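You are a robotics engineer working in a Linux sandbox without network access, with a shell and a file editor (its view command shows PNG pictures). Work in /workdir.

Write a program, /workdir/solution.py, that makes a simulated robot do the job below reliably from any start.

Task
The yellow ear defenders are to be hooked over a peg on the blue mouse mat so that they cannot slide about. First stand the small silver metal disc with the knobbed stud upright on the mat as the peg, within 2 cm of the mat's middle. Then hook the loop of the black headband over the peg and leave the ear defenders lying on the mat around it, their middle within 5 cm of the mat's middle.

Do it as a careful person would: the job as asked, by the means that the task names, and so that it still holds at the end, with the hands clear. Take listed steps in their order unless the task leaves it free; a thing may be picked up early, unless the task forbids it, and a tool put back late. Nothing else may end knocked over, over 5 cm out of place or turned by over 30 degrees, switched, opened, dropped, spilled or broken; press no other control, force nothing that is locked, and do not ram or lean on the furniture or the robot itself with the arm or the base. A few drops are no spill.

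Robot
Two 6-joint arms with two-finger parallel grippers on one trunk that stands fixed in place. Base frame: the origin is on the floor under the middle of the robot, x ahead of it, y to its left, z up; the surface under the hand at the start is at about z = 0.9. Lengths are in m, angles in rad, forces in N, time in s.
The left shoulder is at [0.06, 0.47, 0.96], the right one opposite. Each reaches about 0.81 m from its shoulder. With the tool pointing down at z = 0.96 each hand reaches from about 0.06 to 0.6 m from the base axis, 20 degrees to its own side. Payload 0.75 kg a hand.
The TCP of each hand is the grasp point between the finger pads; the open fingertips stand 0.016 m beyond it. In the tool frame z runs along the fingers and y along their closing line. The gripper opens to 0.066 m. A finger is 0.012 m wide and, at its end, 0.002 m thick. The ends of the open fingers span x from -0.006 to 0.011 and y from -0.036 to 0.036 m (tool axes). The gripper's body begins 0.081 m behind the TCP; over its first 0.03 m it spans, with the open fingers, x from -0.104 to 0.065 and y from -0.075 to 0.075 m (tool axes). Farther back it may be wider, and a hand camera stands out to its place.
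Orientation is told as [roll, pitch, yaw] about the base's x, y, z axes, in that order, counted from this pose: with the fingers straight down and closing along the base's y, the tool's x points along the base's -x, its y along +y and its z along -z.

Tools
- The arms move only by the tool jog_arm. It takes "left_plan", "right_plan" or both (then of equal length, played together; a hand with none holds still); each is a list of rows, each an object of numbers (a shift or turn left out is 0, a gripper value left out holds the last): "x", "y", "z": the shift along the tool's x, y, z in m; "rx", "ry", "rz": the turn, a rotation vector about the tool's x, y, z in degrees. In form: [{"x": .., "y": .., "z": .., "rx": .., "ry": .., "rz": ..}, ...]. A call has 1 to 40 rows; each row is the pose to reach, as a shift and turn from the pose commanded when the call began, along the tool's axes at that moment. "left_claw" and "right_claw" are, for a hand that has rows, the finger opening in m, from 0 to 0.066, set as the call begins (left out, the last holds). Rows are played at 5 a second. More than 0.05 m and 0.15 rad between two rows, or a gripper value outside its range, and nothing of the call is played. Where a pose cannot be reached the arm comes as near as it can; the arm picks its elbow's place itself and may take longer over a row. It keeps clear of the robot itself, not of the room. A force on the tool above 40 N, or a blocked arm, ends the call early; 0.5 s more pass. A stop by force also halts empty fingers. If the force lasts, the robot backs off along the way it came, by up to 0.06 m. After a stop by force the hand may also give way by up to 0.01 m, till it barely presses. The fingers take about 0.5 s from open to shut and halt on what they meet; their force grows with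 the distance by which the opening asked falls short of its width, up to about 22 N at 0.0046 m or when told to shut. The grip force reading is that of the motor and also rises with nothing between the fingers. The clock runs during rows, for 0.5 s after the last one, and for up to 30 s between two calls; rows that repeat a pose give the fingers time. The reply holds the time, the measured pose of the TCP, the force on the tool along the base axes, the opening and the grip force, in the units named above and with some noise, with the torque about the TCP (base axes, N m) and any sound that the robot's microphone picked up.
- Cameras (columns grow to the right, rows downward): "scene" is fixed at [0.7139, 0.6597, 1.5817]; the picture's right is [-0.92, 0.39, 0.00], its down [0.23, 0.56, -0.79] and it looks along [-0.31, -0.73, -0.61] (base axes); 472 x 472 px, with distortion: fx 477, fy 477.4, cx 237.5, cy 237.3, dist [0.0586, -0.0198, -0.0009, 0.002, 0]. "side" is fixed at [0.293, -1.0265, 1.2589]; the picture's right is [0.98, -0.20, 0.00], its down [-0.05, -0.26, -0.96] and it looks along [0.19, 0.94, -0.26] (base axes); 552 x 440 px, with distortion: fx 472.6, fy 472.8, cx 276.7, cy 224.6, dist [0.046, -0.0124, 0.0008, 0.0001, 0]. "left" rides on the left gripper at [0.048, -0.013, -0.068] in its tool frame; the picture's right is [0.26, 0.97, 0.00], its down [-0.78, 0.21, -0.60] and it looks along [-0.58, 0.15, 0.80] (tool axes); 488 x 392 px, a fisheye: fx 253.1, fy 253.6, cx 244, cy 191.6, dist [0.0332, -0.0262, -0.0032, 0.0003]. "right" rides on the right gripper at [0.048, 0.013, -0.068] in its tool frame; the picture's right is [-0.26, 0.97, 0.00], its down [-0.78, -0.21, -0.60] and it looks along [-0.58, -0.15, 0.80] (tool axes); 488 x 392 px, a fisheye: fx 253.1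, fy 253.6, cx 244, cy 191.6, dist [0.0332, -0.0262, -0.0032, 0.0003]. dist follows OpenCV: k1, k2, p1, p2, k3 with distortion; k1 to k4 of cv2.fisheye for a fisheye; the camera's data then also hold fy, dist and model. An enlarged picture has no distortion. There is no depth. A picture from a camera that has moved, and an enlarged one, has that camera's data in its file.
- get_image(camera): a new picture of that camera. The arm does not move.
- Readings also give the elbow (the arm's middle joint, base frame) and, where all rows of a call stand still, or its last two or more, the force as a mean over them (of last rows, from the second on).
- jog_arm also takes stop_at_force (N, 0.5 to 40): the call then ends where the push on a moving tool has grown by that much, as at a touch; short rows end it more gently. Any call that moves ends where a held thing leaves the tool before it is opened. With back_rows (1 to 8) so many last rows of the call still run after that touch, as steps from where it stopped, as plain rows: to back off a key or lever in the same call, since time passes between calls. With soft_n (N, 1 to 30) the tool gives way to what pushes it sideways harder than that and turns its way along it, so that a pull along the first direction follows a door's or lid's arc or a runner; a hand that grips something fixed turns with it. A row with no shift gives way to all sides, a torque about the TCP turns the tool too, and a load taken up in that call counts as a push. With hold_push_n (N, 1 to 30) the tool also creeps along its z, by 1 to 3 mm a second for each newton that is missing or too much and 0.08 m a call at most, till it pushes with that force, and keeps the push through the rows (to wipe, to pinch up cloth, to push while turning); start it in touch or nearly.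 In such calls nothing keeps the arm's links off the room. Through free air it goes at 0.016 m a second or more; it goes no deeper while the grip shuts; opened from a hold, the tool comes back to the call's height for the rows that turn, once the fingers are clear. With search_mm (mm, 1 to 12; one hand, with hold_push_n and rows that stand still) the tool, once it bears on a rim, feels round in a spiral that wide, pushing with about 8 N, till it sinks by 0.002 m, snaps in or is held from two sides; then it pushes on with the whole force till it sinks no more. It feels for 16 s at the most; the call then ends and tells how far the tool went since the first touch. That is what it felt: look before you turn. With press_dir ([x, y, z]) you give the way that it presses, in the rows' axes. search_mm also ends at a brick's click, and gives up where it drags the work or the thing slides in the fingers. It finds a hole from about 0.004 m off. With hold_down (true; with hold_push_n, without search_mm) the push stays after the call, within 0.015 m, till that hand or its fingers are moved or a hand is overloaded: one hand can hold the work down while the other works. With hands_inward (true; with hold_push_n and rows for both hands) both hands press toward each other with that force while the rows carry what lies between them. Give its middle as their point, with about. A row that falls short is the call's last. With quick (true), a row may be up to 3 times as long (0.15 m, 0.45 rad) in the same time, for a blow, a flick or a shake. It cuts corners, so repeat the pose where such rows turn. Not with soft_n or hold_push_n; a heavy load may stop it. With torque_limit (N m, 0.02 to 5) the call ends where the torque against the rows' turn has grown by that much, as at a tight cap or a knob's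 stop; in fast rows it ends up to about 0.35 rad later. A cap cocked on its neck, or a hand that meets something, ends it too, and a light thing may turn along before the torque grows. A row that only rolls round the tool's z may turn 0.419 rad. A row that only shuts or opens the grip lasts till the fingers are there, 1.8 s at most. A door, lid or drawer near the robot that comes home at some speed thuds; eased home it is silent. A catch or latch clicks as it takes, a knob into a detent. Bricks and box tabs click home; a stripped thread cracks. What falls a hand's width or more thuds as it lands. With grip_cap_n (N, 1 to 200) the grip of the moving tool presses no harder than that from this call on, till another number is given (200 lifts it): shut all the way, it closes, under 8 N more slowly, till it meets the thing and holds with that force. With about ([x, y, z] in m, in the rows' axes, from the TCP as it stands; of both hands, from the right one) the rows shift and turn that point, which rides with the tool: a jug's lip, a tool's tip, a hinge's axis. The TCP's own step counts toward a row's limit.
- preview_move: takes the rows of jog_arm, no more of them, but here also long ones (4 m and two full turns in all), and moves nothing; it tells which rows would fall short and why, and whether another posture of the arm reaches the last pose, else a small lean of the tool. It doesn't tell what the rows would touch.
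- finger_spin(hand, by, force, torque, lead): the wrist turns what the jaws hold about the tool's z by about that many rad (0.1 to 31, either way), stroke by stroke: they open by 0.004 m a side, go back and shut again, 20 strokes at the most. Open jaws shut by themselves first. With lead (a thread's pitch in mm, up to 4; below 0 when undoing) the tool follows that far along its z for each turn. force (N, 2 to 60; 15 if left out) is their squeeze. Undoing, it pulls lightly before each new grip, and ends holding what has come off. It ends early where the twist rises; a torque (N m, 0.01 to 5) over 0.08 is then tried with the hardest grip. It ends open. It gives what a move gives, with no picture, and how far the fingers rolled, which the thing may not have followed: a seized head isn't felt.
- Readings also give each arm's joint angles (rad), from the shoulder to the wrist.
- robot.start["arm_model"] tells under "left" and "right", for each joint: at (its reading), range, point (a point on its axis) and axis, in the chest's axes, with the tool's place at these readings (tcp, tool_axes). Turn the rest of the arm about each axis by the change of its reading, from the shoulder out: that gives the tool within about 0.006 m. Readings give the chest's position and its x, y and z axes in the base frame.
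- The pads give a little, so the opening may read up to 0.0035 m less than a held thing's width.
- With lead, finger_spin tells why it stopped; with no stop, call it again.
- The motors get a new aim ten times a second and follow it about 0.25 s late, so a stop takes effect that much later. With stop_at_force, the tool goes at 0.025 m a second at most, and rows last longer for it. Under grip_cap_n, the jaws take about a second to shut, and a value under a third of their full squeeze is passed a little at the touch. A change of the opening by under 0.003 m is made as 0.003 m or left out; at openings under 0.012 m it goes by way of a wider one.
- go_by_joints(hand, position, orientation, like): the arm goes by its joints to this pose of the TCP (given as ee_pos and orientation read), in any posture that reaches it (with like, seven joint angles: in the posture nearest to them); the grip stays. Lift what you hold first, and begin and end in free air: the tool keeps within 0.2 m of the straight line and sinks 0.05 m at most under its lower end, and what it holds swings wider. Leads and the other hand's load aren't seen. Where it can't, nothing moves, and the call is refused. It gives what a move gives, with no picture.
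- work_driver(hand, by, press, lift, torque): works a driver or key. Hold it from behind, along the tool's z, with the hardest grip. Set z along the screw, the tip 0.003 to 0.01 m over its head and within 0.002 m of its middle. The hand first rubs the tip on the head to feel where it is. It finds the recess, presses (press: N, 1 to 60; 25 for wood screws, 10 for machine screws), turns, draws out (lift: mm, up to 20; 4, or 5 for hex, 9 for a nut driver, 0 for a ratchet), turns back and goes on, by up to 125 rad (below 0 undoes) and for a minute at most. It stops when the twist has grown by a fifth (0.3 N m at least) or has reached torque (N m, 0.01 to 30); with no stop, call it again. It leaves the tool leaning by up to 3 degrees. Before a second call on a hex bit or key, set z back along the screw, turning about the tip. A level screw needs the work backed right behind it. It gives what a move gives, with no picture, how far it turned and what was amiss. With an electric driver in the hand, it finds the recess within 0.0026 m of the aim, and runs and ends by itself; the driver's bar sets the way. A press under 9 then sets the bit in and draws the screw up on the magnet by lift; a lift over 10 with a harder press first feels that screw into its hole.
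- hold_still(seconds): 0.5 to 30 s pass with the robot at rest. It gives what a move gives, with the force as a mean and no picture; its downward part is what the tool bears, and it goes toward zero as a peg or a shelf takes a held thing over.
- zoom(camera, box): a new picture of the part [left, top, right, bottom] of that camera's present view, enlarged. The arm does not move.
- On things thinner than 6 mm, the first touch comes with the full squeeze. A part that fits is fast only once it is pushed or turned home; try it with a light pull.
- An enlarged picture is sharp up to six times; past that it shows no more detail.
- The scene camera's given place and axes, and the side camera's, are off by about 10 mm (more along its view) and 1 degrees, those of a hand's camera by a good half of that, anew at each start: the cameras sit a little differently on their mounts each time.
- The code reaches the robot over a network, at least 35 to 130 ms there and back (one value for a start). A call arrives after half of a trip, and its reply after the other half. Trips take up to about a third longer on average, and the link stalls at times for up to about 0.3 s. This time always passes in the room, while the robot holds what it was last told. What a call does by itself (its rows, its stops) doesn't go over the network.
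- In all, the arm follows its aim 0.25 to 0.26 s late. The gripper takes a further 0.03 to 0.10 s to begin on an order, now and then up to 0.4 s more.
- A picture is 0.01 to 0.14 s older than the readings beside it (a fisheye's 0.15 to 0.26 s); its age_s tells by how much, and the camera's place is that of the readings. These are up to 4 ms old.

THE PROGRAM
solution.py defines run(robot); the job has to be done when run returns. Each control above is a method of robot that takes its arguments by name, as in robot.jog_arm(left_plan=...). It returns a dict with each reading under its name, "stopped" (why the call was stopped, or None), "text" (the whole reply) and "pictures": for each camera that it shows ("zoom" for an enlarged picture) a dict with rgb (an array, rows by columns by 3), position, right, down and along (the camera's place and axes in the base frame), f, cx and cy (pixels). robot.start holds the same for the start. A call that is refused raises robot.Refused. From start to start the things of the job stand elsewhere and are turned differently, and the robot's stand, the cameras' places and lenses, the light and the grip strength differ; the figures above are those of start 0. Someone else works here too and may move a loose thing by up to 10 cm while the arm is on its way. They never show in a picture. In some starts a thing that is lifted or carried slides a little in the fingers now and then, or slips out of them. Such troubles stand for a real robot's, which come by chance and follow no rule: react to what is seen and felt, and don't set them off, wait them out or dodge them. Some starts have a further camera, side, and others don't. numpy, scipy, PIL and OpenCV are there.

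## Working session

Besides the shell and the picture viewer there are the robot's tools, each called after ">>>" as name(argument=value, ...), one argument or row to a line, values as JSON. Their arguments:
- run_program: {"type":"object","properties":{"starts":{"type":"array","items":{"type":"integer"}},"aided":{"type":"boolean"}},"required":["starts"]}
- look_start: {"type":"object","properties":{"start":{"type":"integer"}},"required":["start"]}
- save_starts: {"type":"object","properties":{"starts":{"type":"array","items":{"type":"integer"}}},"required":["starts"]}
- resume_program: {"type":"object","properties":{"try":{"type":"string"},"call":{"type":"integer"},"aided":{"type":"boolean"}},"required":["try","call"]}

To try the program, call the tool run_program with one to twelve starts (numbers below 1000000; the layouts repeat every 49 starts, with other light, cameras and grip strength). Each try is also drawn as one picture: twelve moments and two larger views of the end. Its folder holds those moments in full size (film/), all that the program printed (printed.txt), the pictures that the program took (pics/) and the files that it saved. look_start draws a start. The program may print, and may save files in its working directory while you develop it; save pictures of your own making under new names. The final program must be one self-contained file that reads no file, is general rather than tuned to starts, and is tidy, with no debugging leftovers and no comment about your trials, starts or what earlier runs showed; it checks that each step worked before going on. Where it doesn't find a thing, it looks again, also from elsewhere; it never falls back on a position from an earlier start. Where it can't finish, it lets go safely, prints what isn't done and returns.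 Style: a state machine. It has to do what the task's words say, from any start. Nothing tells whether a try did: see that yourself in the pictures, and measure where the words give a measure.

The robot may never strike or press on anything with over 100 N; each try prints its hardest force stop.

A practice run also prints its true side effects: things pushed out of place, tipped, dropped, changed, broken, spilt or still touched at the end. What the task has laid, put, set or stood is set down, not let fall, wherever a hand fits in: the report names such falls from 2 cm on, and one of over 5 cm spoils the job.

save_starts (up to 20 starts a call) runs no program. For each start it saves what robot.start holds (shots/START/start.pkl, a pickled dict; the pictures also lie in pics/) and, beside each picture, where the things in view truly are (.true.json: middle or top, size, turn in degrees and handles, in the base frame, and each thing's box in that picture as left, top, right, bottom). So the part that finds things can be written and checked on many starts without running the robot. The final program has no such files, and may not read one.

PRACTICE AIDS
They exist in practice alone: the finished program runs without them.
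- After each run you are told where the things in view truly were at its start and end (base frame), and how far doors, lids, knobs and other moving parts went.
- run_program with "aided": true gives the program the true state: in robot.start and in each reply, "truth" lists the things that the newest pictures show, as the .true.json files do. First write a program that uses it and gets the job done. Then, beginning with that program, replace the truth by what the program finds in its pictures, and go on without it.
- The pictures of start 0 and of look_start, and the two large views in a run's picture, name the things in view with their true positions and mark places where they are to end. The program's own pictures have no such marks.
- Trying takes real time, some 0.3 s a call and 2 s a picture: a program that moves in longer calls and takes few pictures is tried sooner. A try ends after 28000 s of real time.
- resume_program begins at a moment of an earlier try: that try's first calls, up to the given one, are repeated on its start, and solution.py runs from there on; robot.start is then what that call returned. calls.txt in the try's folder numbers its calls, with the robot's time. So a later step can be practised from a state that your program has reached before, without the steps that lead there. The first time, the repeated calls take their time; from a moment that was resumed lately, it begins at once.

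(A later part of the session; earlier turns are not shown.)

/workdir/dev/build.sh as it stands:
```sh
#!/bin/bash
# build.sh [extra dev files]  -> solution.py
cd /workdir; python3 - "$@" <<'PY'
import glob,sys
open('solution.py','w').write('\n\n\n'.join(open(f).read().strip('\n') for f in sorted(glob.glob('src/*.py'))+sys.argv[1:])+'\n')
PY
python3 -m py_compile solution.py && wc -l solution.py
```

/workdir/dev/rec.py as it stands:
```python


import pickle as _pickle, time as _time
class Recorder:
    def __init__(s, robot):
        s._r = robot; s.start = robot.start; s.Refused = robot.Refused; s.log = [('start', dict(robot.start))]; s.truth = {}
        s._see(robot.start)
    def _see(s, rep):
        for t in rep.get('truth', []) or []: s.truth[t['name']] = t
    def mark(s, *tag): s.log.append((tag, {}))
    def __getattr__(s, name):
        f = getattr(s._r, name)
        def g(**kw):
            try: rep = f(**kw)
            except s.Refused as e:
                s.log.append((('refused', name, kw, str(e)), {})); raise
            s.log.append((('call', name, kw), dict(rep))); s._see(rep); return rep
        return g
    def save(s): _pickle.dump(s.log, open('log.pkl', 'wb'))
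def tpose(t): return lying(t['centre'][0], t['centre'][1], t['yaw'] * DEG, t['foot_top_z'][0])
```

>>> run_program(
  starts=[83,132,133,99,100,101,102,103],
  aided=true,
)

```text
start 83: the program ran to its end; ended at 181 s after 104 calls; force stops 0; side effects: none; picture: runs/023_start83/film.png
truly, at the start (base frame, m): pull-off dolly middle [0.483, 0.069, 0.922], turned -54.0 degrees; mouse mat middle [0.643, -0.152, 0.902], turned -176.0 degrees; ear defenders middle [0.616, 0.186, 0.941], turned -93.0 degrees; ink pad middle [0.41, 0.8, 0.908], turned -90.0 degrees; rubber stamp middle [0.37, 0.95, 0.939], turned -90.0 degrees; analyser bench front third drawer middle [0.419, -0.09, 0.768], slid to 0.0 (shut 0.0, open 0.38); computer mouse middle [0.55, -0.4, 0.919], turned -90.0 degrees; gravel cup middle [0.64, 0.47, 0.955], turned 0.0 degrees
truly, at the end (base frame, m): pull-off dolly middle [0.642, -0.155, 0.926], turned -64.0 degrees; mouse mat middle [0.644, -0.152, 0.902], turned -176.0 degrees; ear defenders middle [0.638, -0.122, 0.945], turned 180.0 degrees; computer mouse middle [0.55, -0.4, 0.919], turned -90.0 degrees; gravel cup middle [0.64, 0.47, 0.955], turned 0.0 degrees
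truly, parts that move: analyser bench front third drawer slides from 0 (shut) to 380 (open) mm: 0 at the start, 0 to 0 on the way, 0 at the end; particle analyser catch drawer slides from 0 (shut) to 220 (open) mm: 0 at the start, 0 to 0 on the way, 0 at the end
FAULT drop, 81 mm short
convey: dropped
done: the ear defenders lie on the mat, hooked over the peg

start 132: the program ran to its end; ended at 231 s after 128 calls; force stops 0; side effects: none; picture: runs/023_start132/film.png
truly, at the start (base frame, m): pull-off dolly middle [0.483, 0.069, 0.922], turned -54.0 degrees; mouse mat middle [0.643, -0.152, 0.902], turned -176.0 degrees; ear defenders middle [0.616, 0.186, 0.941], turned -93.0 degrees; analyser bench front third drawer middle [0.419, -0.09, 0.768], slid to 0.0 (shut 0.0, open 0.38); computer mouse middle [0.55, -0.4, 0.919], turned -90.0 degrees
truly, at the end (base frame, m): pull-off dolly middle [0.645, -0.151, 0.926], turned -39.0 degrees; mouse mat middle [0.642, -0.152, 0.902], turned -176.0 degrees; ear defenders middle [0.65, -0.118, 0.945], turned 151.0 degrees; computer mouse middle [0.55, -0.4, 0.919], turned -90.0 degrees; gravel cup middle [0.64, 0.47, 0.955], turned 0.0 degrees; ink pad middle [0.41, 0.8, 0.908], turned -90.0 degrees
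truly, parts that move: analyser bench front third drawer slides from 0 (shut) to 380 (open) mm: 0 at the start, 0 to 0 on the way, 0 at the end; particle analyser catch drawer slides from 0 (shut) to 220 (open) mm: 0 at the start, 0 to 0 on the way, 0 at the end
approach: found the peg in another place
FAULT drop, 61 mm short
convey: dropped
done: the ear defenders lie on the mat, hooked over the peg

start 133: the program ran to its end; ended at 225 s after 125 calls; force stops 0; side effects: none; picture: runs/023_start133/film.png
truly, at the start (base frame, m): pull-off dolly middle [0.489, 0.057, 0.922], turned -58.0 degrees; mouse mat middle [0.65, -0.185, 0.902], turned -154.0 degrees; ear defenders middle [0.649, 0.19, 0.941], turned -113.0 degrees; analyser bench front third drawer middle [0.469, -0.14, 0.768], slid to 0.0 (shut 0.0, open 0.38); gravel cup middle [0.548, 0.42, 0.955], turned 0.0 degrees
truly, at the end (base frame, m): pull-off dolly middle [0.65, -0.185, 0.926], turned -87.0 degrees; mouse mat middle [0.65, -0.185, 0.902], turned -154.0 degrees; ear defenders middle [0.652, -0.157, 0.945], turned 168.0 degrees; gravel cup middle [0.548, 0.42, 0.955], turned 0.0 degrees; computer mouse middle [0.6, -0.45, 0.919], turned -90.0 degrees; ink pad middle [0.46, 0.75, 0.908], turned -90.0 degrees
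truly, parts that move: analyser bench front third drawer slides from 0 (shut) to 380 (open) mm: 0 at the start, 0 to 0 on the way, 0 at the end; analyser bench front second drawer slides from 0 (shut) to 380 (open) mm: 0 at the start, 0 to 0 on the way, 0 at the end; particle analyser catch drawer slides from 0 (shut) to 220 (open) mm: 0 at the start, 0 to 0 on the way, 0 at the end
approach: found the peg in another place
convey: stopped in row 10 (left hand): the held thing left the tool; the commanded pose is now the measured one
FAULT drop, 78 mm short
convey: dropped
done: the ear defenders lie on the mat, hooked over the peg

start 99: the program ran to its end; ended at 138 s after 81 calls; force stops 0; side effects: none; picture: runs/023_start99/film.png
truly, at the start (base frame, m): pull-off dolly middle [0.328, -0.172, 0.922], turned 81.0 degrees; mouse mat middle [0.554, -0.231, 0.902], turned 9.0 degrees; ear defenders middle [0.404, 0.044, 0.941], turned 179.0 degrees; gravel cup middle [0.448, 0.32, 0.955], turned 0.0 degrees; ink pad middle [0.46, 0.65, 0.908], turned -90.0 degrees; analyser bench front second drawer middle [0.469, 0.44, 0.768], slid to 0.0 (shut 0.0, open 0.38); analyser bench front third drawer middle [0.469, -0.24, 0.768], slid to 0.0 (shut 0.0, open 0.38); computer mouse middle [0.6, -0.55, 0.919], turned -90.0 degrees; rubber stamp middle [0.42, 0.8, 0.939], turned -90.0 degrees
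truly, at the end (base frame, m): pull-off dolly middle [0.557, -0.229, 0.926], turned 77.0 degrees; mouse mat middle [0.554, -0.231, 0.902], turned 9.0 degrees; ear defenders middle [0.584, -0.214, 0.945], turned 130.0 degrees; gravel cup middle [0.448, 0.32, 0.955], turned 0.0 degrees; ink pad middle [0.46, 0.65, 0.908], turned -90.0 degrees; computer mouse middle [0.6, -0.55, 0.919], turned -90.0 degrees; analyser bench front second drawer middle [0.469, 0.44, 0.768], slid to 0.0 (shut 0.0, open 0.38); rubber stamp middle [0.42, 0.8, 0.939], turned -90.0 degrees
truly, parts that move: analyser bench front second drawer slides from 0 (shut) to 380 (open) mm: 0 at the start, 0 to 0 on the way, 0 at the end; analyser bench front third drawer slides from 0 (shut) to 380 (open) mm: 0 at the start, 0 to 0 on the way, 0 at the end
FAULT drop, 59 mm short
convey: dropped
done: the ear defenders lie on the mat, hooked over the peg

start 100: the program ran to its end; ended at 211 s after 111 calls; force stops 0; side effects: none; picture: runs/023_start100/film.png
truly, at the start (base frame, m): pull-off dolly middle [0.333, -0.162, 0.922], turned 63.0 degrees; mouse mat middle [0.584, -0.165, 0.902], turned -7.0 degrees; ear defenders middle [0.311, 0.107, 0.941], turned 61.0 degrees; analyser bench front third drawer middle [0.419, -0.29, 0.768], slid to 0.0 (shut 0.0, open 0.38); gravel cup middle [0.45, 0.326, 0.955], turned 0.0 degrees; computer mouse middle [0.55, -0.6, 0.919], turned -90.0 degrees
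truly, at the end (base frame, m): pull-off dolly middle [0.583, -0.164, 0.926], turned 41.0 degrees; mouse mat middle [0.584, -0.165, 0.902], turned -7.0 degrees; ear defenders middle [0.611, -0.167, 0.945], turned 63.0 degrees; gravel cup middle [0.45, 0.326, 0.955], turned 0.0 degrees; ink pad middle [0.41, 0.6, 0.908], turned -90.0 degrees; computer mouse middle [0.55, -0.6, 0.919], turned -90.0 degrees; rubber stamp middle [0.37, 0.75, 0.939], turned -90.0 degrees; analyser bench front third drawer middle [0.419, -0.29, 0.768], slid to 0.0 (shut 0.0, open 0.38)
truly, parts that move: analyser bench front third drawer slides from 0 (shut) to 380 (open) mm: 0 at the start, 0 to 0 on the way, 0 at the end; analyser bench front second drawer slides from 0 (shut) to 380 (open) mm: 0 at the start, 0 to 0 on the way, 0 at the end
lift: stopped in row 2 (right hand): the held thing left the tool; the commanded pose is now the measured one
convey: stopped in row 7 (right hand): the held thing left the tool; the commanded pose is now the measured one
FAULT drop, 36 mm short
convey: dropped
done: the ear defenders lie on the mat, hooked over the peg

start 101: the program ran to its end; ended at 188 s after 87 calls; force stops 0; side effects: none; picture: runs/023_start101/film.png
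truly, at the start (base frame, m): pull-off dolly middle [0.261, 0.202, 0.922], turned -140.0 degrees; mouse mat middle [0.378, -0.056, 0.902], turned -11.0 degrees; ear defenders middle [0.476, 0.328, 0.941], turned 93.0 degrees; analyser bench front third drawer middle [0.419, -0.14, 0.768], slid to 0.0 (shut 0.0, open 0.38); gravel cup middle [0.45, 0.553, 0.955], turned 0.0 degrees
truly, at the end (base frame, m): pull-off dolly middle [0.372, -0.053, 0.926], turned -140.0 degrees; mouse mat middle [0.378, -0.056, 0.902], turned -11.0 degrees; ear defenders middle [0.395, -0.068, 0.945], turned 59.0 degrees; gravel cup middle [0.45, 0.553, 0.955], turned 0.0 degrees; computer mouse middle [0.55, -0.45, 0.919], turned -90.0 degrees; ink pad middle [0.41, 0.75, 0.908], turned -90.0 degrees; analyser bench front second drawer middle [0.419, 0.54, 0.768], slid to 0.0 (shut 0.0, open 0.38)
truly, parts that move: analyser bench front third drawer slides from 0 (shut) to 380 (open) mm: 0 at the start, 0 to 0 on the way, 0 at the end; analyser bench front second drawer slides from 0 (shut) to 380 (open) mm: 0 at the start, 0 to 0 on the way, 0 at the end
approach: found the ear defenders in another place
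FAULT drop, 89 mm short
convey: dropped
done: the ear defenders lie on the mat, hooked over the peg

start 102: the program ran to its end; ended at 165 s after 90 calls; force stops 0; side effects: none; picture: runs/023_start102/film.png
truly, at the start (base frame, m): pull-off dolly middle [0.31, -0.04, 0.922], turned -56.0 degrees; mouse mat middle [0.534, -0.229, 0.902], turned -159.0 degrees; ear defenders middle [0.358, 0.203, 0.941], turned 15.0 degrees; analyser bench front third drawer middle [0.469, -0.19, 0.768], slid to 0.0 (shut 0.0, open 0.38); computer mouse middle [0.6, -0.5, 0.919], turned -90.0 degrees; gravel cup middle [0.5, 0.431, 0.955], turned 0.0 degrees
truly, at the end (base frame, m): pull-off dolly middle [0.534, -0.226, 0.926], turned -74.0 degrees; mouse mat middle [0.534, -0.229, 0.902], turned -159.0 degrees; ear defenders middle [0.558, -0.226, 0.945], turned 87.0 degrees; gravel cup middle [0.5, 0.431, 0.955], turned 0.0 degrees; computer mouse middle [0.6, -0.5, 0.919], turned -90.0 degrees; ink pad middle [0.46, 0.7, 0.908], turned -90.0 degrees
truly, parts that move: analyser bench front third drawer slides from 0 (shut) to 380 (open) mm: 0 at the start, 0 to 0 on the way, 0 at the end; analyser bench front second drawer slides from 0 (shut) to 380 (open) mm: 0 at the start, 0 to 0 on the way, 0 at the end
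FAULT drop, 79 mm short
convey: dropped
done: the ear defenders lie on the mat, hooked over the peg

start 103: the program ran to its end; ended at 232 s after 108 calls; force stops 0; side effects: none; picture: runs/023_start103/film.png
truly, at the start (base frame, m): pull-off dolly middle [0.359, 0.022, 0.922], turned 169.0 degrees; mouse mat middle [0.619, -0.153, 0.902], turned -174.0 degrees; ear defenders middle [0.652, 0.259, 0.941], turned 5.0 degrees; analyser bench front third drawer middle [0.419, -0.09, 0.768], slid to 0.0 (shut 0.0, open 0.38); computer mouse middle [0.55, -0.4, 0.919], turned -90.0 degrees
truly, at the end (base frame, m): pull-off dolly middle [0.618, -0.15, 0.926], turned 146.0 degrees; mouse mat middle [0.619, -0.153, 0.902], turned -174.0 degrees; ear defenders middle [0.622, -0.167, 0.945], turned 9.0 degrees; computer mouse middle [0.55, -0.4, 0.919], turned -90.0 degrees; gravel cup middle [0.608, 0.47, 0.955], turned 0.0 degrees
truly, parts that move: analyser bench front third drawer slides from 0 (shut) to 380 (open) mm: 0 at the start, 0 to 0 on the way, 0 at the end; particle analyser catch drawer slides from 0 (shut) to 220 (open) mm: 0 at the start, 0 to 0 on the way, 0 at the end
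approach: found the peg in another place
FAULT drop, 51 mm short
convey: dropped
done: the ear defenders lie on the mat, hooked over the peg
```

```bash
cd /workdir && cp -r src dev/src_023 && dev/build.sh dev/rec.py dev/log.py
```

```text
1684 solution.py
```

>>> run_program(
  starts=[104,105,106,107,108,109,110,111,112,113,114,115],
  aided=true,
)

```text
start 104: the program ran to its end; ended at 193 s after 91 calls; force stops 0; side effects: none; picture: runs/024_start104/film.png
truly, at the start (base frame, m): pull-off dolly middle [0.301, 0.08, 0.922], turned 43.0 degrees; mouse mat middle [0.415, -0.294, 0.902], turned 7.0 degrees; ear defenders middle [0.497, 0.167, 0.941], turned 125.0 degrees; analyser bench front third drawer middle [0.419, -0.19, 0.768], slid to 0.0 (shut 0.0, open 0.38); gravel cup middle [0.419, 0.37, 0.955], turned 0.0 degrees; computer mouse middle [0.55, -0.5, 0.919], turned -90.0 degrees
truly, at the end (base frame, m): pull-off dolly middle [0.411, -0.296, 0.926], turned 43.0 degrees; mouse mat middle [0.415, -0.294, 0.902], turned 7.0 degrees; ear defenders middle [0.436, -0.28, 0.945], turned 122.0 degrees; gravel cup middle [0.419, 0.37, 0.955], turned 0.0 degrees; computer mouse middle [0.55, -0.5, 0.919], turned -90.0 degrees; ink pad middle [0.41, 0.7, 0.908], turned -90.0 degrees
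truly, parts that move: analyser bench front third drawer slides from 0 (shut) to 380 (open) mm: 0 at the start, 0 to 0 on the way, 0 at the end; analyser bench front second drawer slides from 0 (shut) to 380 (open) mm: 0 at the start, 0 to 0 on the way, 0 at the end
approach: found the peg in another place
done: the ear defenders lie on the mat, hooked over the peg

start 105: the program ran to its end; ended at 144 s after 80 calls; force stops 0; side effects: none; picture: runs/024_start105/film.png
truly, at the start (base frame, m): pull-off dolly middle [0.408, -0.096, 0.922], turned 42.0 degrees; mouse mat middle [0.503, -0.323, 0.902], turned -170.0 degrees; ear defenders middle [0.42, 0.159, 0.941], turned 177.0 degrees; gravel cup middle [0.5, 0.336, 0.955], turned 0.0 degrees; ink pad middle [0.46, 0.7, 0.908], turned -90.0 degrees; analyser bench front third drawer middle [0.469, -0.19, 0.768], slid to 0.0 (shut 0.0, open 0.38); computer mouse middle [0.6, -0.5, 0.919], turned -90.0 degrees; rubber stamp middle [0.42, 0.85, 0.939], turned -90.0 degrees
truly, at the end (base frame, m): pull-off dolly middle [0.504, -0.321, 0.926], turned 38.0 degrees; mouse mat middle [0.503, -0.323, 0.902], turned -170.0 degrees; ear defenders middle [0.529, -0.303, 0.945], turned 123.0 degrees; gravel cup middle [0.5, 0.336, 0.955], turned 0.0 degrees; computer mouse middle [0.6, -0.5, 0.919], turned -90.0 degrees; ink pad middle [0.46, 0.7, 0.908], turned -90.0 degrees
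truly, parts that move: analyser bench front third drawer slides from 0 (shut) to 380 (open) mm: 0 at the start, 0 to 0 on the way, 0 at the end; analyser bench front second drawer slides from 0 (shut) to 380 (open) mm: 0 at the start, 0 to 0 on the way, 0 at the end
convey: stopped in row 5 (right hand): the held thing left the tool; the commanded pose is now the measured one
done: the ear defenders lie on the mat, hooked over the peg

start 106: the program ran to its end; ended at 230 s after 123 calls; force stops 0; side effects: none; picture: runs/024_start106/film.png
truly, at the start (base frame, m): pull-off dolly middle [0.461, 0.128, 0.922], turned -132.0 degrees; mouse mat middle [0.633, -0.159, 0.902], turned 54.0 degrees; ear defenders middle [0.679, 0.28, 0.941], turned -16.0 degrees; analyser bench front third drawer middle [0.569, -0.14, 0.768], slid to 0.0 (shut 0.0, open 0.38)
truly, at the end (base frame, m): pull-off dolly middle [0.634, -0.158, 0.926], turned -143.0 degrees; mouse mat middle [0.633, -0.159, 0.902], turned 54.0 degrees; ear defenders middle [0.625, -0.185, 0.945], turned -14.0 degrees; gravel cup middle [0.6, 0.501, 0.955], turned 0.0 degrees; computer mouse middle [0.7, -0.45, 0.919], turned -90.0 degrees
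truly, parts that move: analyser bench front third drawer slides from 0 (shut) to 380 (open) mm: 0 at the start, 0 to 0 on the way, 0 at the end; analyser bench front second drawer slides from 0 (shut) to 380 (open) mm: 0 at the start, 0 to 0 on the way, 0 at the end
done: the ear defenders lie on the mat, hooked over the peg

start 107: the program ran to its end; ended at 221 s after 119 calls; force stops 0; side effects: none; picture: runs/024_start107/film.png
truly, at the start (base frame, m): pull-off dolly middle [0.286, -0.126, 0.922], turned 103.0 degrees; mouse mat middle [0.513, -0.233, 0.902], turned -4.0 degrees; ear defenders middle [0.457, 0.197, 0.941], turned -25.0 degrees; gravel cup middle [0.414, 0.37, 0.955], turned 0.0 degrees; analyser bench front third drawer middle [0.419, -0.19, 0.768], slid to 0.0 (shut 0.0, open 0.38); computer mouse middle [0.55, -0.5, 0.919], turned -90.0 degrees
truly, at the end (base frame, m): pull-off dolly middle [0.514, -0.234, 0.926], turned 95.0 degrees; mouse mat middle [0.513, -0.233, 0.902], turned -4.0 degrees; ear defenders middle [0.537, -0.247, 0.945], turned 58.0 degrees; gravel cup middle [0.414, 0.37, 0.955], turned 0.0 degrees; computer mouse middle [0.55, -0.5, 0.919], turned -90.0 degrees; ink pad middle [0.41, 0.7, 0.908], turned -90.0 degrees
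truly, parts that move: analyser bench front third drawer slides from 0 (shut) to 380 (open) mm: 0 at the start, 0 to 0 on the way, 0 at the end; analyser bench front second drawer slides from 0 (shut) to 380 (open) mm: 0 at the start, 0 to 0 on the way, 0 at the end
convey: stopped in row 13 (right hand): the held thing left the tool; the commanded pose is now the measured one
approach: found the ear defenders in another place
convey: stopped in row 12 (right hand): the held thing left the tool; the commanded pose is now the measured one
done: the ear defenders lie on the mat, hooked over the peg

start 108: the program ran to its end; ended at 156 s after 82 calls; force stops 0; side effects: none; picture: runs/024_start108/film.png
truly, at the start (base frame, m): pull-off dolly middle [0.26, -0.307, 0.922], turned 26.0 degrees; mouse mat middle [0.569, -0.258, 0.902], turned 152.0 degrees; ear defenders middle [0.461, 0.063, 0.941], turned -101.0 degrees; gravel cup middle [0.45, 0.245, 0.955], turned 0.0 degrees; ink pad middle [0.41, 0.7, 0.908], turned -90.0 degrees; analyser bench front second drawer middle [0.419, 0.49, 0.768], slid to 0.0 (shut 0.0, open 0.38); computer mouse middle [0.55, -0.5, 0.919], turned -90.0 degrees
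truly, at the end (base frame, m): pull-off dolly middle [0.57, -0.26, 0.926], turned 25.0 degrees; mouse mat middle [0.569, -0.258, 0.902], turned 152.0 degrees; ear defenders middle [0.554, -0.237, 0.945], turned -138.0 degrees; gravel cup middle [0.45, 0.245, 0.955], turned 0.0 degrees; computer mouse middle [0.55, -0.5, 0.919], turned -90.0 degrees; analyser bench front second drawer middle [0.419, 0.49, 0.768], slid to 0.0 (shut 0.0, open 0.38)
truly, parts that move: analyser bench front second drawer slides from 0 (shut) to 380 (open) mm: 0 at the start, 0 to 0 on the way, 0 at the end; analyser bench front third drawer slides from 0 (shut) to 380 (open) mm: 0 at the start, 0 to 0 on the way, 0 at the end; particle analyser catch drawer slides from 0 (shut) to 220 (open) mm: 0 at the start, 0 to 0 on the way, 0 at the end
done: the ear defenders lie on the mat, hooked over the peg

start 109: the program ran to its end; ended at 138 s after 75 calls; force stops 0; side effects: none; picture: runs/024_start109/film.png
truly, at the start (base frame, m): pull-off dolly middle [0.337, -0.084, 0.922], turned 172.0 degrees; mouse mat middle [0.674, -0.257, 0.902], turned 121.0 degrees; ear defenders middle [0.524, 0.12, 0.941], turned -90.0 degrees; analyser bench front third drawer middle [0.419, -0.29, 0.768], slid to 0.0 (shut 0.0, open 0.38); gravel cup middle [0.557, 0.27, 0.955], turned 0.0 degrees; computer mouse middle [0.55, -0.6, 0.919], turned -90.0 degrees
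truly, at the end (base frame, m): pull-off dolly middle [0.675, -0.254, 0.926], turned 157.0 degrees; mouse mat middle [0.675, -0.257, 0.902], turned 121.0 degrees; ear defenders middle [0.671, -0.222, 0.945], turned -165.0 degrees; gravel cup middle [0.557, 0.27, 0.955], turned 0.0 degrees; computer mouse middle [0.55, -0.6, 0.919], turned -90.0 degrees
truly, parts that move: analyser bench front third drawer slides from 0 (shut) to 380 (open) mm: 0 at the start, 0 to 0 on the way, 0 at the end; analyser bench front second drawer slides from 0 (shut) to 380 (open) mm: 0 at the start, 0 to 0 on the way, 0 at the end; particle analyser catch drawer slides from 0 (shut) to 220 (open) mm: 0 at the start, 0 to 0 on the way, 0 at the end
done: the ear defenders lie on the mat, hooked over the peg

start 110: the program ran to its end; ended at 183 s after 90 calls; force stops 0; side effects: none; picture: runs/024_start110/film.png
truly, at the start (base frame, m): pull-off dolly middle [0.427, 0.116, 0.922], turned -173.0 degrees; mouse mat middle [0.482, -0.118, 0.902], turned 151.0 degrees; ear defenders middle [0.485, 0.289, 0.941], turned 164.0 degrees; analyser bench front third drawer middle [0.419, -0.19, 0.768], slid to 0.0 (shut 0.0, open 0.38); gravel cup middle [0.45, 0.461, 0.955], turned 0.0 degrees
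truly, at the end (base frame, m): pull-off dolly middle [0.481, -0.118, 0.926], turned -158.0 degrees; mouse mat middle [0.482, -0.118, 0.902], turned 151.0 degrees; ear defenders middle [0.508, -0.11, 0.945], turned 91.0 degrees; gravel cup middle [0.45, 0.461, 0.955], turned 0.0 degrees; computer mouse middle [0.55, -0.5, 0.919], turned -90.0 degrees; ink pad middle [0.41, 0.7, 0.908], turned -90.0 degrees
truly, parts that move: analyser bench front third drawer slides from 0 (shut) to 380 (open) mm: 0 at the start, 0 to 0 on the way, 0 at the end
approach: found the ear defenders in another place
done: the ear defenders lie on the mat, hooked over the peg

start 111: the program ran to its end; ended at 211 s after 102 calls; force stops 0; side effects: none; picture: runs/024_start111/film.png
truly, at the start (base frame, m): pull-off dolly middle [0.506, -0.045, 0.922], turned 114.0 degrees; mouse mat middle [0.587, -0.306, 0.902], turned 28.0 degrees; ear defenders middle [0.707, 0.061, 0.941], turned 158.0 degrees; analyser bench front third drawer middle [0.419, -0.24, 0.768], slid to 0.0 (shut 0.0, open 0.38); computer mouse middle [0.55, -0.55, 0.919], turned -90.0 degrees
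truly, at the end (base frame, m): pull-off dolly middle [0.583, -0.307, 0.926], turned 143.0 degrees; mouse mat middle [0.587, -0.306, 0.902], turned 28.0 degrees; ear defenders middle [0.612, -0.288, 0.945], turned 131.0 degrees; computer mouse middle [0.55, -0.55, 0.919], turned -90.0 degrees; ink pad middle [0.41, 0.65, 0.908], turned -90.0 degrees; gravel cup middle [0.629, 0.32, 0.955], turned 0.0 degrees; rubber stamp middle [0.37, 0.8, 0.939], turned -90.0 degrees
truly, parts that move: analyser bench front third drawer slides from 0 (shut) to 380 (open) mm: 0 at the start, 0 to 0 on the way, 0 at the end; particle analyser catch drawer slides from 0 (shut) to 220 (open) mm: 0 at the start, 0 to 0 on the way, 0 at the end
approach: found the peg in another place
lift: stopped in row 6 (right hand): the held thing left the tool; the commanded pose is now the measured one
done: the ear defenders lie on the mat, hooked over the peg

start 112: the program ran to its end; ended at 122 s after 59 calls; force stops 0; side effects: none; picture: runs/024_start112/film.png
truly, at the start (base frame, m): pull-off dolly middle [0.297, 0.083, 0.922], turned -132.0 degrees; mouse mat middle [0.468, 0.004, 0.902], turned -88.0 degrees; ear defenders middle [0.568, 0.298, 0.941], turned -22.0 degrees; analyser bench front third drawer middle [0.419, 0.11, 0.768], slid to 0.0 (shut 0.0, open 0.38); computer mouse middle [0.55, -0.2, 0.919], turned -90.0 degrees; gravel cup middle [0.45, 0.536, 0.955], turned 0.0 degrees
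truly, at the end (base frame, m): pull-off dolly middle [0.468, 0.003, 0.926], turned -113.0 degrees; mouse mat middle [0.468, 0.004, 0.902], turned -88.0 degrees; ear defenders middle [0.453, -0.02, 0.945], turned -60.0 degrees; gravel cup middle [0.45, 0.536, 0.955], turned 0.0 degrees; computer mouse middle [0.55, -0.2, 0.919], turned -90.0 degrees; particle analyser start button middle [0.799, -0.474, 1.19], slid to -0.0 (shut 0.0, open 0.004)
truly, parts that move: analyser bench front third drawer slides from 0 (shut) to 380 (open) mm: 0 at the start, 0 to 0 on the way, 0 at the end; particle analyser start button slides from 0 (shut) to 4 (open) mm: -0 at the start, -0 to -0 on the way, -0 at the end
done: the ear defenders lie on the mat, hooked over the peg

start 113: the program ran to its end; ended at 114 s after 59 calls; force stops 0; side effects: none; picture: runs/024_start113/film.png
truly, at the start (base frame, m): pull-off dolly middle [0.281, -0.171, 0.922], turned 138.0 degrees; mouse mat middle [0.583, -0.283, 0.902], turned 159.0 degrees; ear defenders middle [0.426, 0.002, 0.941], turned 165.0 degrees; gravel cup middle [0.45, 0.247, 0.955], turned 0.0 degrees; ink pad middle [0.41, 0.7, 0.908], turned -90.0 degrees; computer mouse middle [0.55, -0.5, 0.919], turned -90.0 degrees; rubber stamp middle [0.37, 0.85, 0.939], turned -90.0 degrees
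truly, at the end (base frame, m): pull-off dolly middle [0.584, -0.284, 0.926], turned 123.0 degrees; mouse mat middle [0.583, -0.283, 0.902], turned 159.0 degrees; ear defenders middle [0.609, -0.274, 0.945], turned 106.0 degrees; gravel cup middle [0.45, 0.247, 0.955], turned 0.0 degrees; computer mouse middle [0.55, -0.5, 0.919], turned -90.0 degrees; ink pad middle [0.41, 0.7, 0.908], turned -90.0 degrees
truly, parts that move: analyser bench front third drawer slides from 0 (shut) to 380 (open) mm: 0 at the start, 0 to 0 on the way, 0 at the end; particle analyser catch drawer slides from 0 (shut) to 220 (open) mm: 0 at the start, 0 to 0 on the way, 0 at the end
done: the ear defenders lie on the mat, hooked over the peg

start 114: the program ran to its end; ended at 160 s after 85 calls; force stops 1, the hardest at 40 N; side effects: none; picture: runs/024_start114/film.png
truly, at the start (base frame, m): pull-off dolly middle [0.27, -0.23, 0.922], turned 11.0 degrees; mouse mat middle [0.423, -0.202, 0.902], turned 88.0 degrees; ear defenders middle [0.35, 0.089, 0.941], turned 19.0 degrees; computer mouse middle [0.55, -0.5, 0.919], turned -90.0 degrees; gravel cup middle [0.45, 0.277, 0.955], turned 0.0 degrees; ink pad middle [0.41, 0.7, 0.908], turned -90.0 degrees; rubber stamp middle [0.37, 0.85, 0.939], turned -90.0 degrees
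truly, at the end (base frame, m): pull-off dolly middle [0.425, -0.2, 0.926], turned 10.0 degrees; mouse mat middle [0.423, -0.202, 0.902], turned 88.0 degrees; ear defenders middle [0.42, -0.222, 0.945], turned -30.0 degrees; gravel cup middle [0.45, 0.277, 0.955], turned 0.0 degrees; computer mouse middle [0.55, -0.5, 0.919], turned -90.0 degrees; ink pad middle [0.41, 0.7, 0.908], turned -90.0 degrees
truly, parts that move: analyser bench front third drawer slides from 0 (shut) to 380 (open) mm: 0 at the start, 0 to 0 on the way, 0 at the end; analyser bench front second drawer slides from 0 (shut) to 380 (open) mm: 0 at the start, 0 to 0 on the way, 0 at the end
convey: stopped in row 4 (right hand): the force on the tool passed its limit at 40 N (the readings are from after the stop); th
done: the ear defenders lie on the mat, hooked over the peg

start 115: the program ran to its end; ended at 177 s after 88 calls; force stops 0; side effects: none; picture: runs/024_start115/film.png
truly, at the start (base frame, m): pull-off dolly middle [0.391, 0.062, 0.922], turned -41.0 degrees; mouse mat middle [0.562, -0.184, 0.902], turned -5.0 degrees; ear defenders middle [0.626, 0.182, 0.941], turned -85.0 degrees; analyser bench front third drawer middle [0.519, -0.09, 0.768], slid to 0.0 (shut 0.0, open 0.38)
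truly, at the end (base frame, m): pull-off dolly middle [0.561, -0.184, 0.926], turned -73.0 degrees; mouse mat middle [0.562, -0.184, 0.902], turned -5.0 degrees; ear defenders middle [0.577, -0.168, 0.945], turned 123.0 degrees; gravel cup middle [0.55, 0.436, 0.955], turned 0.0 degrees; computer mouse middle [0.65, -0.4, 0.919], turned -90.0 degrees
truly, parts that move: analyser bench front third drawer slides from 0 (shut) to 380 (open) mm: 0 at the start, 0 to 0 on the way, 0 at the end
approach: found the peg in another place
done: the ear defenders lie on the mat, hooked over the peg
```

```bash
cd /workdir && python3 dev/an.py runs/024_start114 > /tmp/s.txt; grep -n -B12 -A14 STOP /tmp/s.txt; cat dev/calls.py | head -30
```

```text
25-c32 t58 cpu14 PLAN ears 
26-c32 t58 cpu18 LOCATE ears 
27-     c35 r ears(-3,7,2d) tilt [1.2 1.6 0.1] rise 2
28-c35 t68 cpu18 PLAN ears 
29-c35 t68 cpu23 APPROACH ears right phi -41 lean 32 tw 17 final True
30-     c37 r ears(-1,6,1d) tilt [0.9 0.9 0.6] rise 0
31-     c39 r ears(-1,6,1d) tilt [1.1 0.9 0.6] rise -1
32-     c42 r ears(-1,5,2d) tilt [0.9 0.9 0.6] rise -1
33-c42 t81 cpu24 GRASP ears 
34-c43 t83 cpu24 LIFT ears 
35-     c46 held True ears(4,8,2d) tilt 8/8 low 33/28 w 0.0109
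36-c46 t85 cpu24 CONVEY ears sag 0
37:   call 47 STOP stopped in row 4 (right hand): the force on the tool passed its limit at 40 N (the readings are from after the stop); the commanded pose is now the measured one
38-c47 t87 cpu24 RECOVER ears 
39-c48 t88 cpu24 SET_DOWN ears sag 0
40-c54 t95 cpu24 LET_GO ears true low 0.897
41-c56 t99 cpu24 INSPECT ears mat(-0,6,3d) ears(-7,3,-1d) beaker(6,-4) peg(1,7)
42-     c58 r mat(0,6,2d) tilt [1.4 1.3 0.6] rise 4
43-     c58 r peg(1,7) tilt [1.4 1.3 0.6] rise 4
44-c58 t103 cpu24 LOCATE ears 
45-     c61 l ears(3,-6,0d) tilt [ 2.3 -1.1  0. ] rise 4
46-c61 t109 cpu25 PLAN ears 
47-c61 t109 cpu29 LOCATE ears 
48-     c64 r ears(-3,7,1d) tilt [1.4 1.6 0.7] rise 2
49-c64 t121 cpu29 PLAN ears 
50-c64 t121 cpu34 APPROACH ears right phi -60 lean 23 tw 11 final True
51-     c66 r ears(-2,8,1d) tilt [0.8 1.5 0.9] rise -0
import os; os.chdir('/workdir')
from common import *
k=0; a,b=int(sys.argv[2]),int(sys.argv[3])
for tag,r in walk(sys.argv[1]):
    if tag[0]=='call':
        k+=1
        if a<=k<=b:
            h=[s for s in('left','right') if s+'_plan' in tag[2]]
            h=h[0] if h else sys.argv[4]
            t=r['T'].get('ear defenders')
            print(k,tag[1],len(tag[2].get(h+'_plan',[])),tag[2].get(h+'_claw'),'t%.1f'%r['time'],r[h+"_ee_pos"],'q',np.round(r[h+'_joint angles'],2),'F',r[h+'_wrist_force'],'w',r[h+'_grip_width'],(r.get('stopped') or '')[:20],t and (t['centre'],t['yaw'],t['tilt']))
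```

View /workdir/runs/024_start114/film.png

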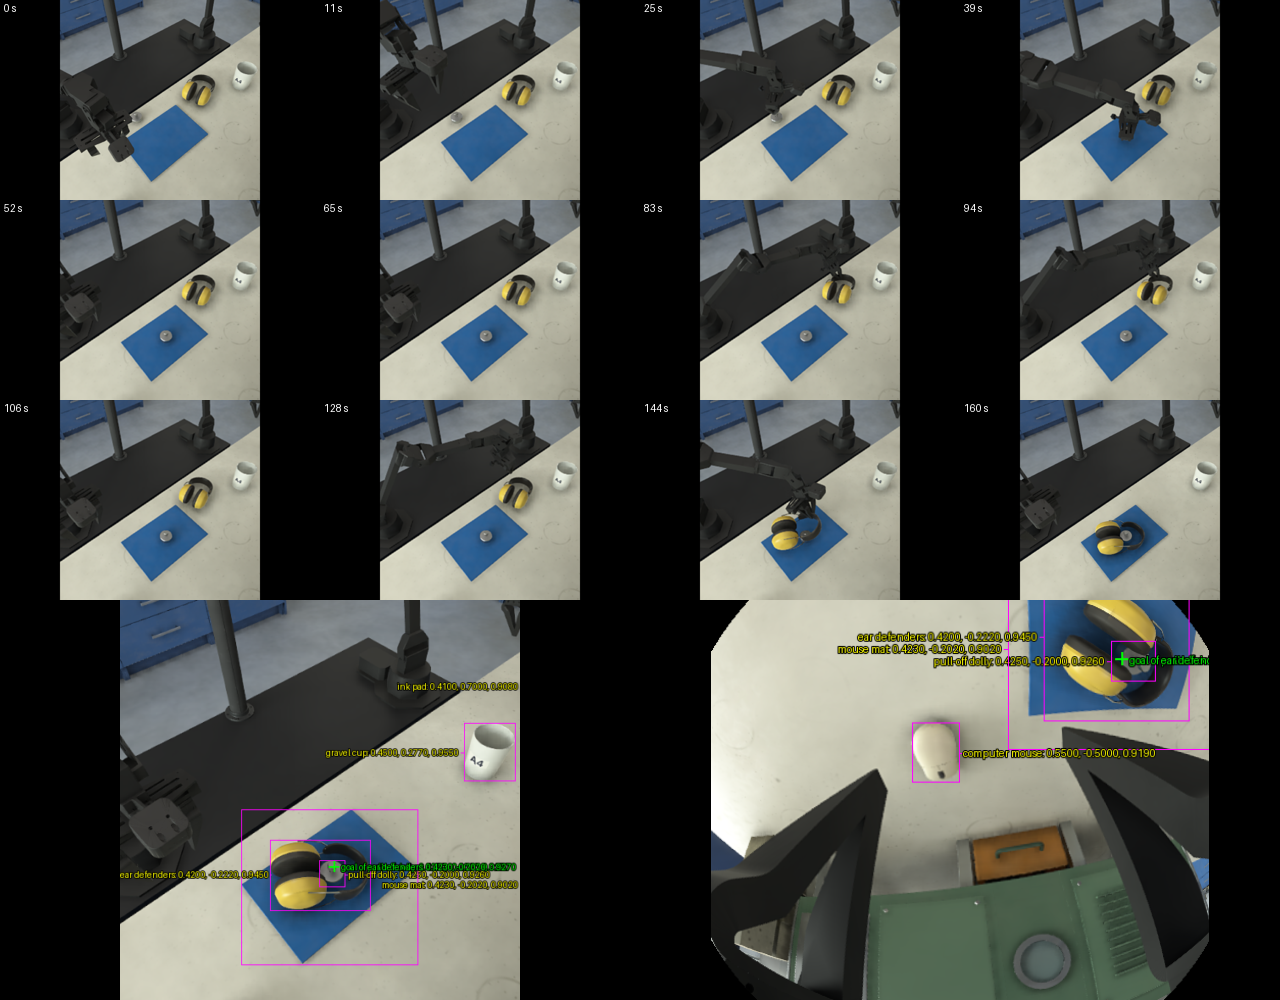

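```bash
cd /workdir && python3 dev/calls.py runs/024_start114 36 56 right; sed -n 48,70p /tmp/s.txt
```

```text
36 jog_arm 10 0.032 t76.4 [0.2482, 0.1262, 0.9827] q [ 1.39  0.64  0.    1.   -0.46  1.01  0.36] F [0.5, 6.4, 6.4] w 0.0316  ([0.35, 0.089, 0.941], 19.0, 0)
37 get_image 0 None t76.4 [0.2482, 0.1262, 0.9827] q [ 1.39  0.64  0.    1.   -0.46  1.01  0.36] F [0.5, 6.4, 6.4] w 0.0316  ([0.35, 0.089, 0.941], 19.0, 0)
38 jog_arm 5 None t78.3 [0.2738, 0.1448, 0.9497] q [ 1.35  0.78  0.    0.87 -0.47  1.01  0.35] F [-7.0, -29.6, -4.5] w 0.0316  ([0.35, 0.089, 0.941], 19.0, 0)
39 get_image 0 None t78.3 [0.2738, 0.1448, 0.9497] q [ 1.35  0.78  0.    0.87 -0.47  1.01  0.35] F [-7.0, -29.6, -4.5] w 0.0316  ([0.35, 0.089, 0.941], 19.0, 0)
40 jog_arm 4 None t79.8 [0.2902, 0.154, 0.9261] q [ 1.33  0.87  0.    0.78 -0.46  1.    0.32] F [-7.7, -30.3, -3.3] w 0.0316  ([0.35, 0.089, 0.941], 19.0, 0)
41 jog_arm 2 None t80.8 [0.2883, 0.1563, 0.9265] q [ 1.33  0.87  0.    0.78 -0.45  1.    0.32] F [-2.5, -14.0, 0.5] w 0.0316  ([0.35, 0.089, 0.941], 19.0, 0)
42 get_image 0 None t80.8 [0.2883, 0.1563, 0.9265] q [ 1.33  0.87  0.    0.78 -0.45  1.    0.32] F [-2.5, -14.0, 0.5] w 0.0316  ([0.35, 0.089, 0.941], 19.0, 0)
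43 jog_arm 4 0.0 t82.6 [0.2876, 0.1576, 0.9262] q [ 1.33  0.87  0.    0.78 -0.45  0.99  0.33] F [-2.4, -12.8, 0.5] w 0.0109  ([0.347, 0.091, 0.945], 21.0, 8)
44 jog_arm 6 None t84.4 [0.285, 0.1559, 0.9556] q [ 1.33  0.85  0.    0.72 -0.42  1.07  0.28] F [-0.3, -1.7, -11.7] w 0.0109  ([0.345, 0.09, 0.973], 21.0, 7)
45 jog_arm 2 None t85.4 [0.2852, 0.1568, 0.9602] q [ 1.34  0.85  0.    0.71 -0.42  1.07  0.28] F [-0.8, -2.1, -10.0] w 0.0109  ([0.346, 0.091, 0.977], 22.0, 8)
46 get_image 0 None t85.4 [0.2852, 0.1568, 0.9602] q [ 1.34  0.85  0.    0.71 -0.42  1.07  0.28] F [-0.8, -2.1, -10.0] w 0.0109  ([0.346, 0.091, 0.977], 22.0, 8)
47 jog_arm 11 None t87.0 [0.2915, 0.1298, 0.9508] q [ 1.33  0.79  0.    0.83 -0.49  1.1   0.45] F [-6.1, -29.7, -7.0] w 0.0113 stopped in row 4 (ri ([0.343, 0.057, 0.969], 14.0, 8)
48 hold_still 0 None t88.0 [0.291, 0.1309, 0.9503] q [ 1.34  0.8   0.    0.82 -0.49  1.1   0.45] F [-6.6, -28.2, -5.6] w 0.0113  ([0.343, 0.058, 0.969], 14.0, 7)
49 jog_arm 3 None t89.2 [0.2912, 0.1369, 0.9687] q [ 1.34  0.78  0.    0.81 -0.49  1.08  0.42] F [-1.0, -0.4, -9.7] w 0.0113  ([0.345, 0.065, 0.985], 15.0, 9)
50 jog_arm 2 None t90.2 [0.292, 0.1381, 0.9647] q [ 1.34  0.79  0.    0.79 -0.49  1.09  0.41] F [-7.3, -32.7, -7.8] w 0.0113  ([0.345, 0.066, 0.982], 16.0, 9)
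51 jog_arm 2 None t91.2 [0.2917, 0.1359, 0.9647] q [ 1.34  0.79  0.    0.81 -0.49  1.09  0.42] F [7.5, 35.6, 1.5] w 0.0113  ([0.345, 0.064, 0.982], 16.0, 9)
52 jog_arm 2 None t92.2 [0.2919, 0.1362, 0.9641] q [ 1.33  0.79  0.    0.8  -0.49  1.09  0.42] F [-6.8, -28.5, -6.6] w 0.0113  ([0.345, 0.064, 0.982], 15.0, 9)
53 jog_arm 5 None t93.8 [0.2933, 0.1358, 0.9401] q [ 1.33  0.8   0.    0.85 -0.51  1.04  0.45] F [1.3, 4.7, 5.4] w 0.0113  ([0.346, 0.064, 0.959], 15.0, 9)
54 jog_arm 4 None t95.1 [0.2925, 0.1352, 0.9294] q [ 1.33  0.81  0.    0.88 -0.52  1.02  0.46] F [1.1, 7.9, 4.2] w 0.0113  ([0.346, 0.064, 0.948], 16.0, 9)
55 jog_arm 4 0.032 t96.7 [0.2942, 0.1345, 0.9291] q [ 1.33  0.81  0.    0.88 -0.52  1.02  0.45] F [-1.8, -6.5, 1.9] w 0.0324  ([0.354, 0.066, 0.941], 18.0, 0)
56 jog_arm 8 None t98.9 [0.2537, 0.1135, 0.9922] q [ 1.4   0.63  0.    1.   -0.53  1.09  0.47] F [6.4, 28.8, 1.6] w 0.0324  ([0.354, 0.066, 0.941], 18.0, 0)
     c64 r ears(-3,7,1d) tilt [1.4 1.6 0.7] rise 2
c64 t121 cpu29 PLAN ears 
c64 t121 cpu34 APPROACH ears right phi -60 lean 23 tw 11 final True
     c66 r ears(-2,8,1d) tilt [0.8 1.5 0.9] rise -0
     c68 r ears(-1,7,1d) tilt [1.1 1.4 0.8] rise -1
     c70 r ears(1,8,3d) tilt [1.6 2.7 0.4] rise -1
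c70 t132 cpu34 GRASP ears 
c71 t134 cpu34 LIFT ears 
     c73 held True ears(-0,16,1d) tilt 14/15 low 11/-7 w 0.0109
c73 t136 cpu35 CONVEY ears sag 18
     c75 held True ears(9,13,1d) tilt 24/25 low 28/8 w 0.0109
     c75 r mat(-1,0,1d) tilt [1.7 1.7 0.9] rise -1
     c75 r peg(1,3) tilt [1.7 1.7 0.9] rise -1
     c77 held True ears(13,13,1d) tilt 27/27 low 30/10 w 0.0109
     c77 r mat(-1,-0,1d) tilt [1.8 1.4 1. ] rise -1
     c77 r peg(0,3) tilt [1.8 1.4 1. ] rise -1
c77 t144 cpu36 SET_DOWN ears sag 19
c80 t150 cpu36 LET_GO ears true low 0.894
c82 t154 cpu36 INSPECT ears mat(-1,-0,1d) ears(-7,2,1d) beaker(6,-4) peg(-0,1)
     c84 r mat(0,5,2d) tilt [1.6 1.4 1. ] rise 4
     c84 r ears(1,5,2d) tilt [1.6 1.4 1. ] rise 4
     c84 r peg(1,6) tilt [1.6 1.4 1. ] rise 4
c84 t157 cpu36 FINISH ears 
```

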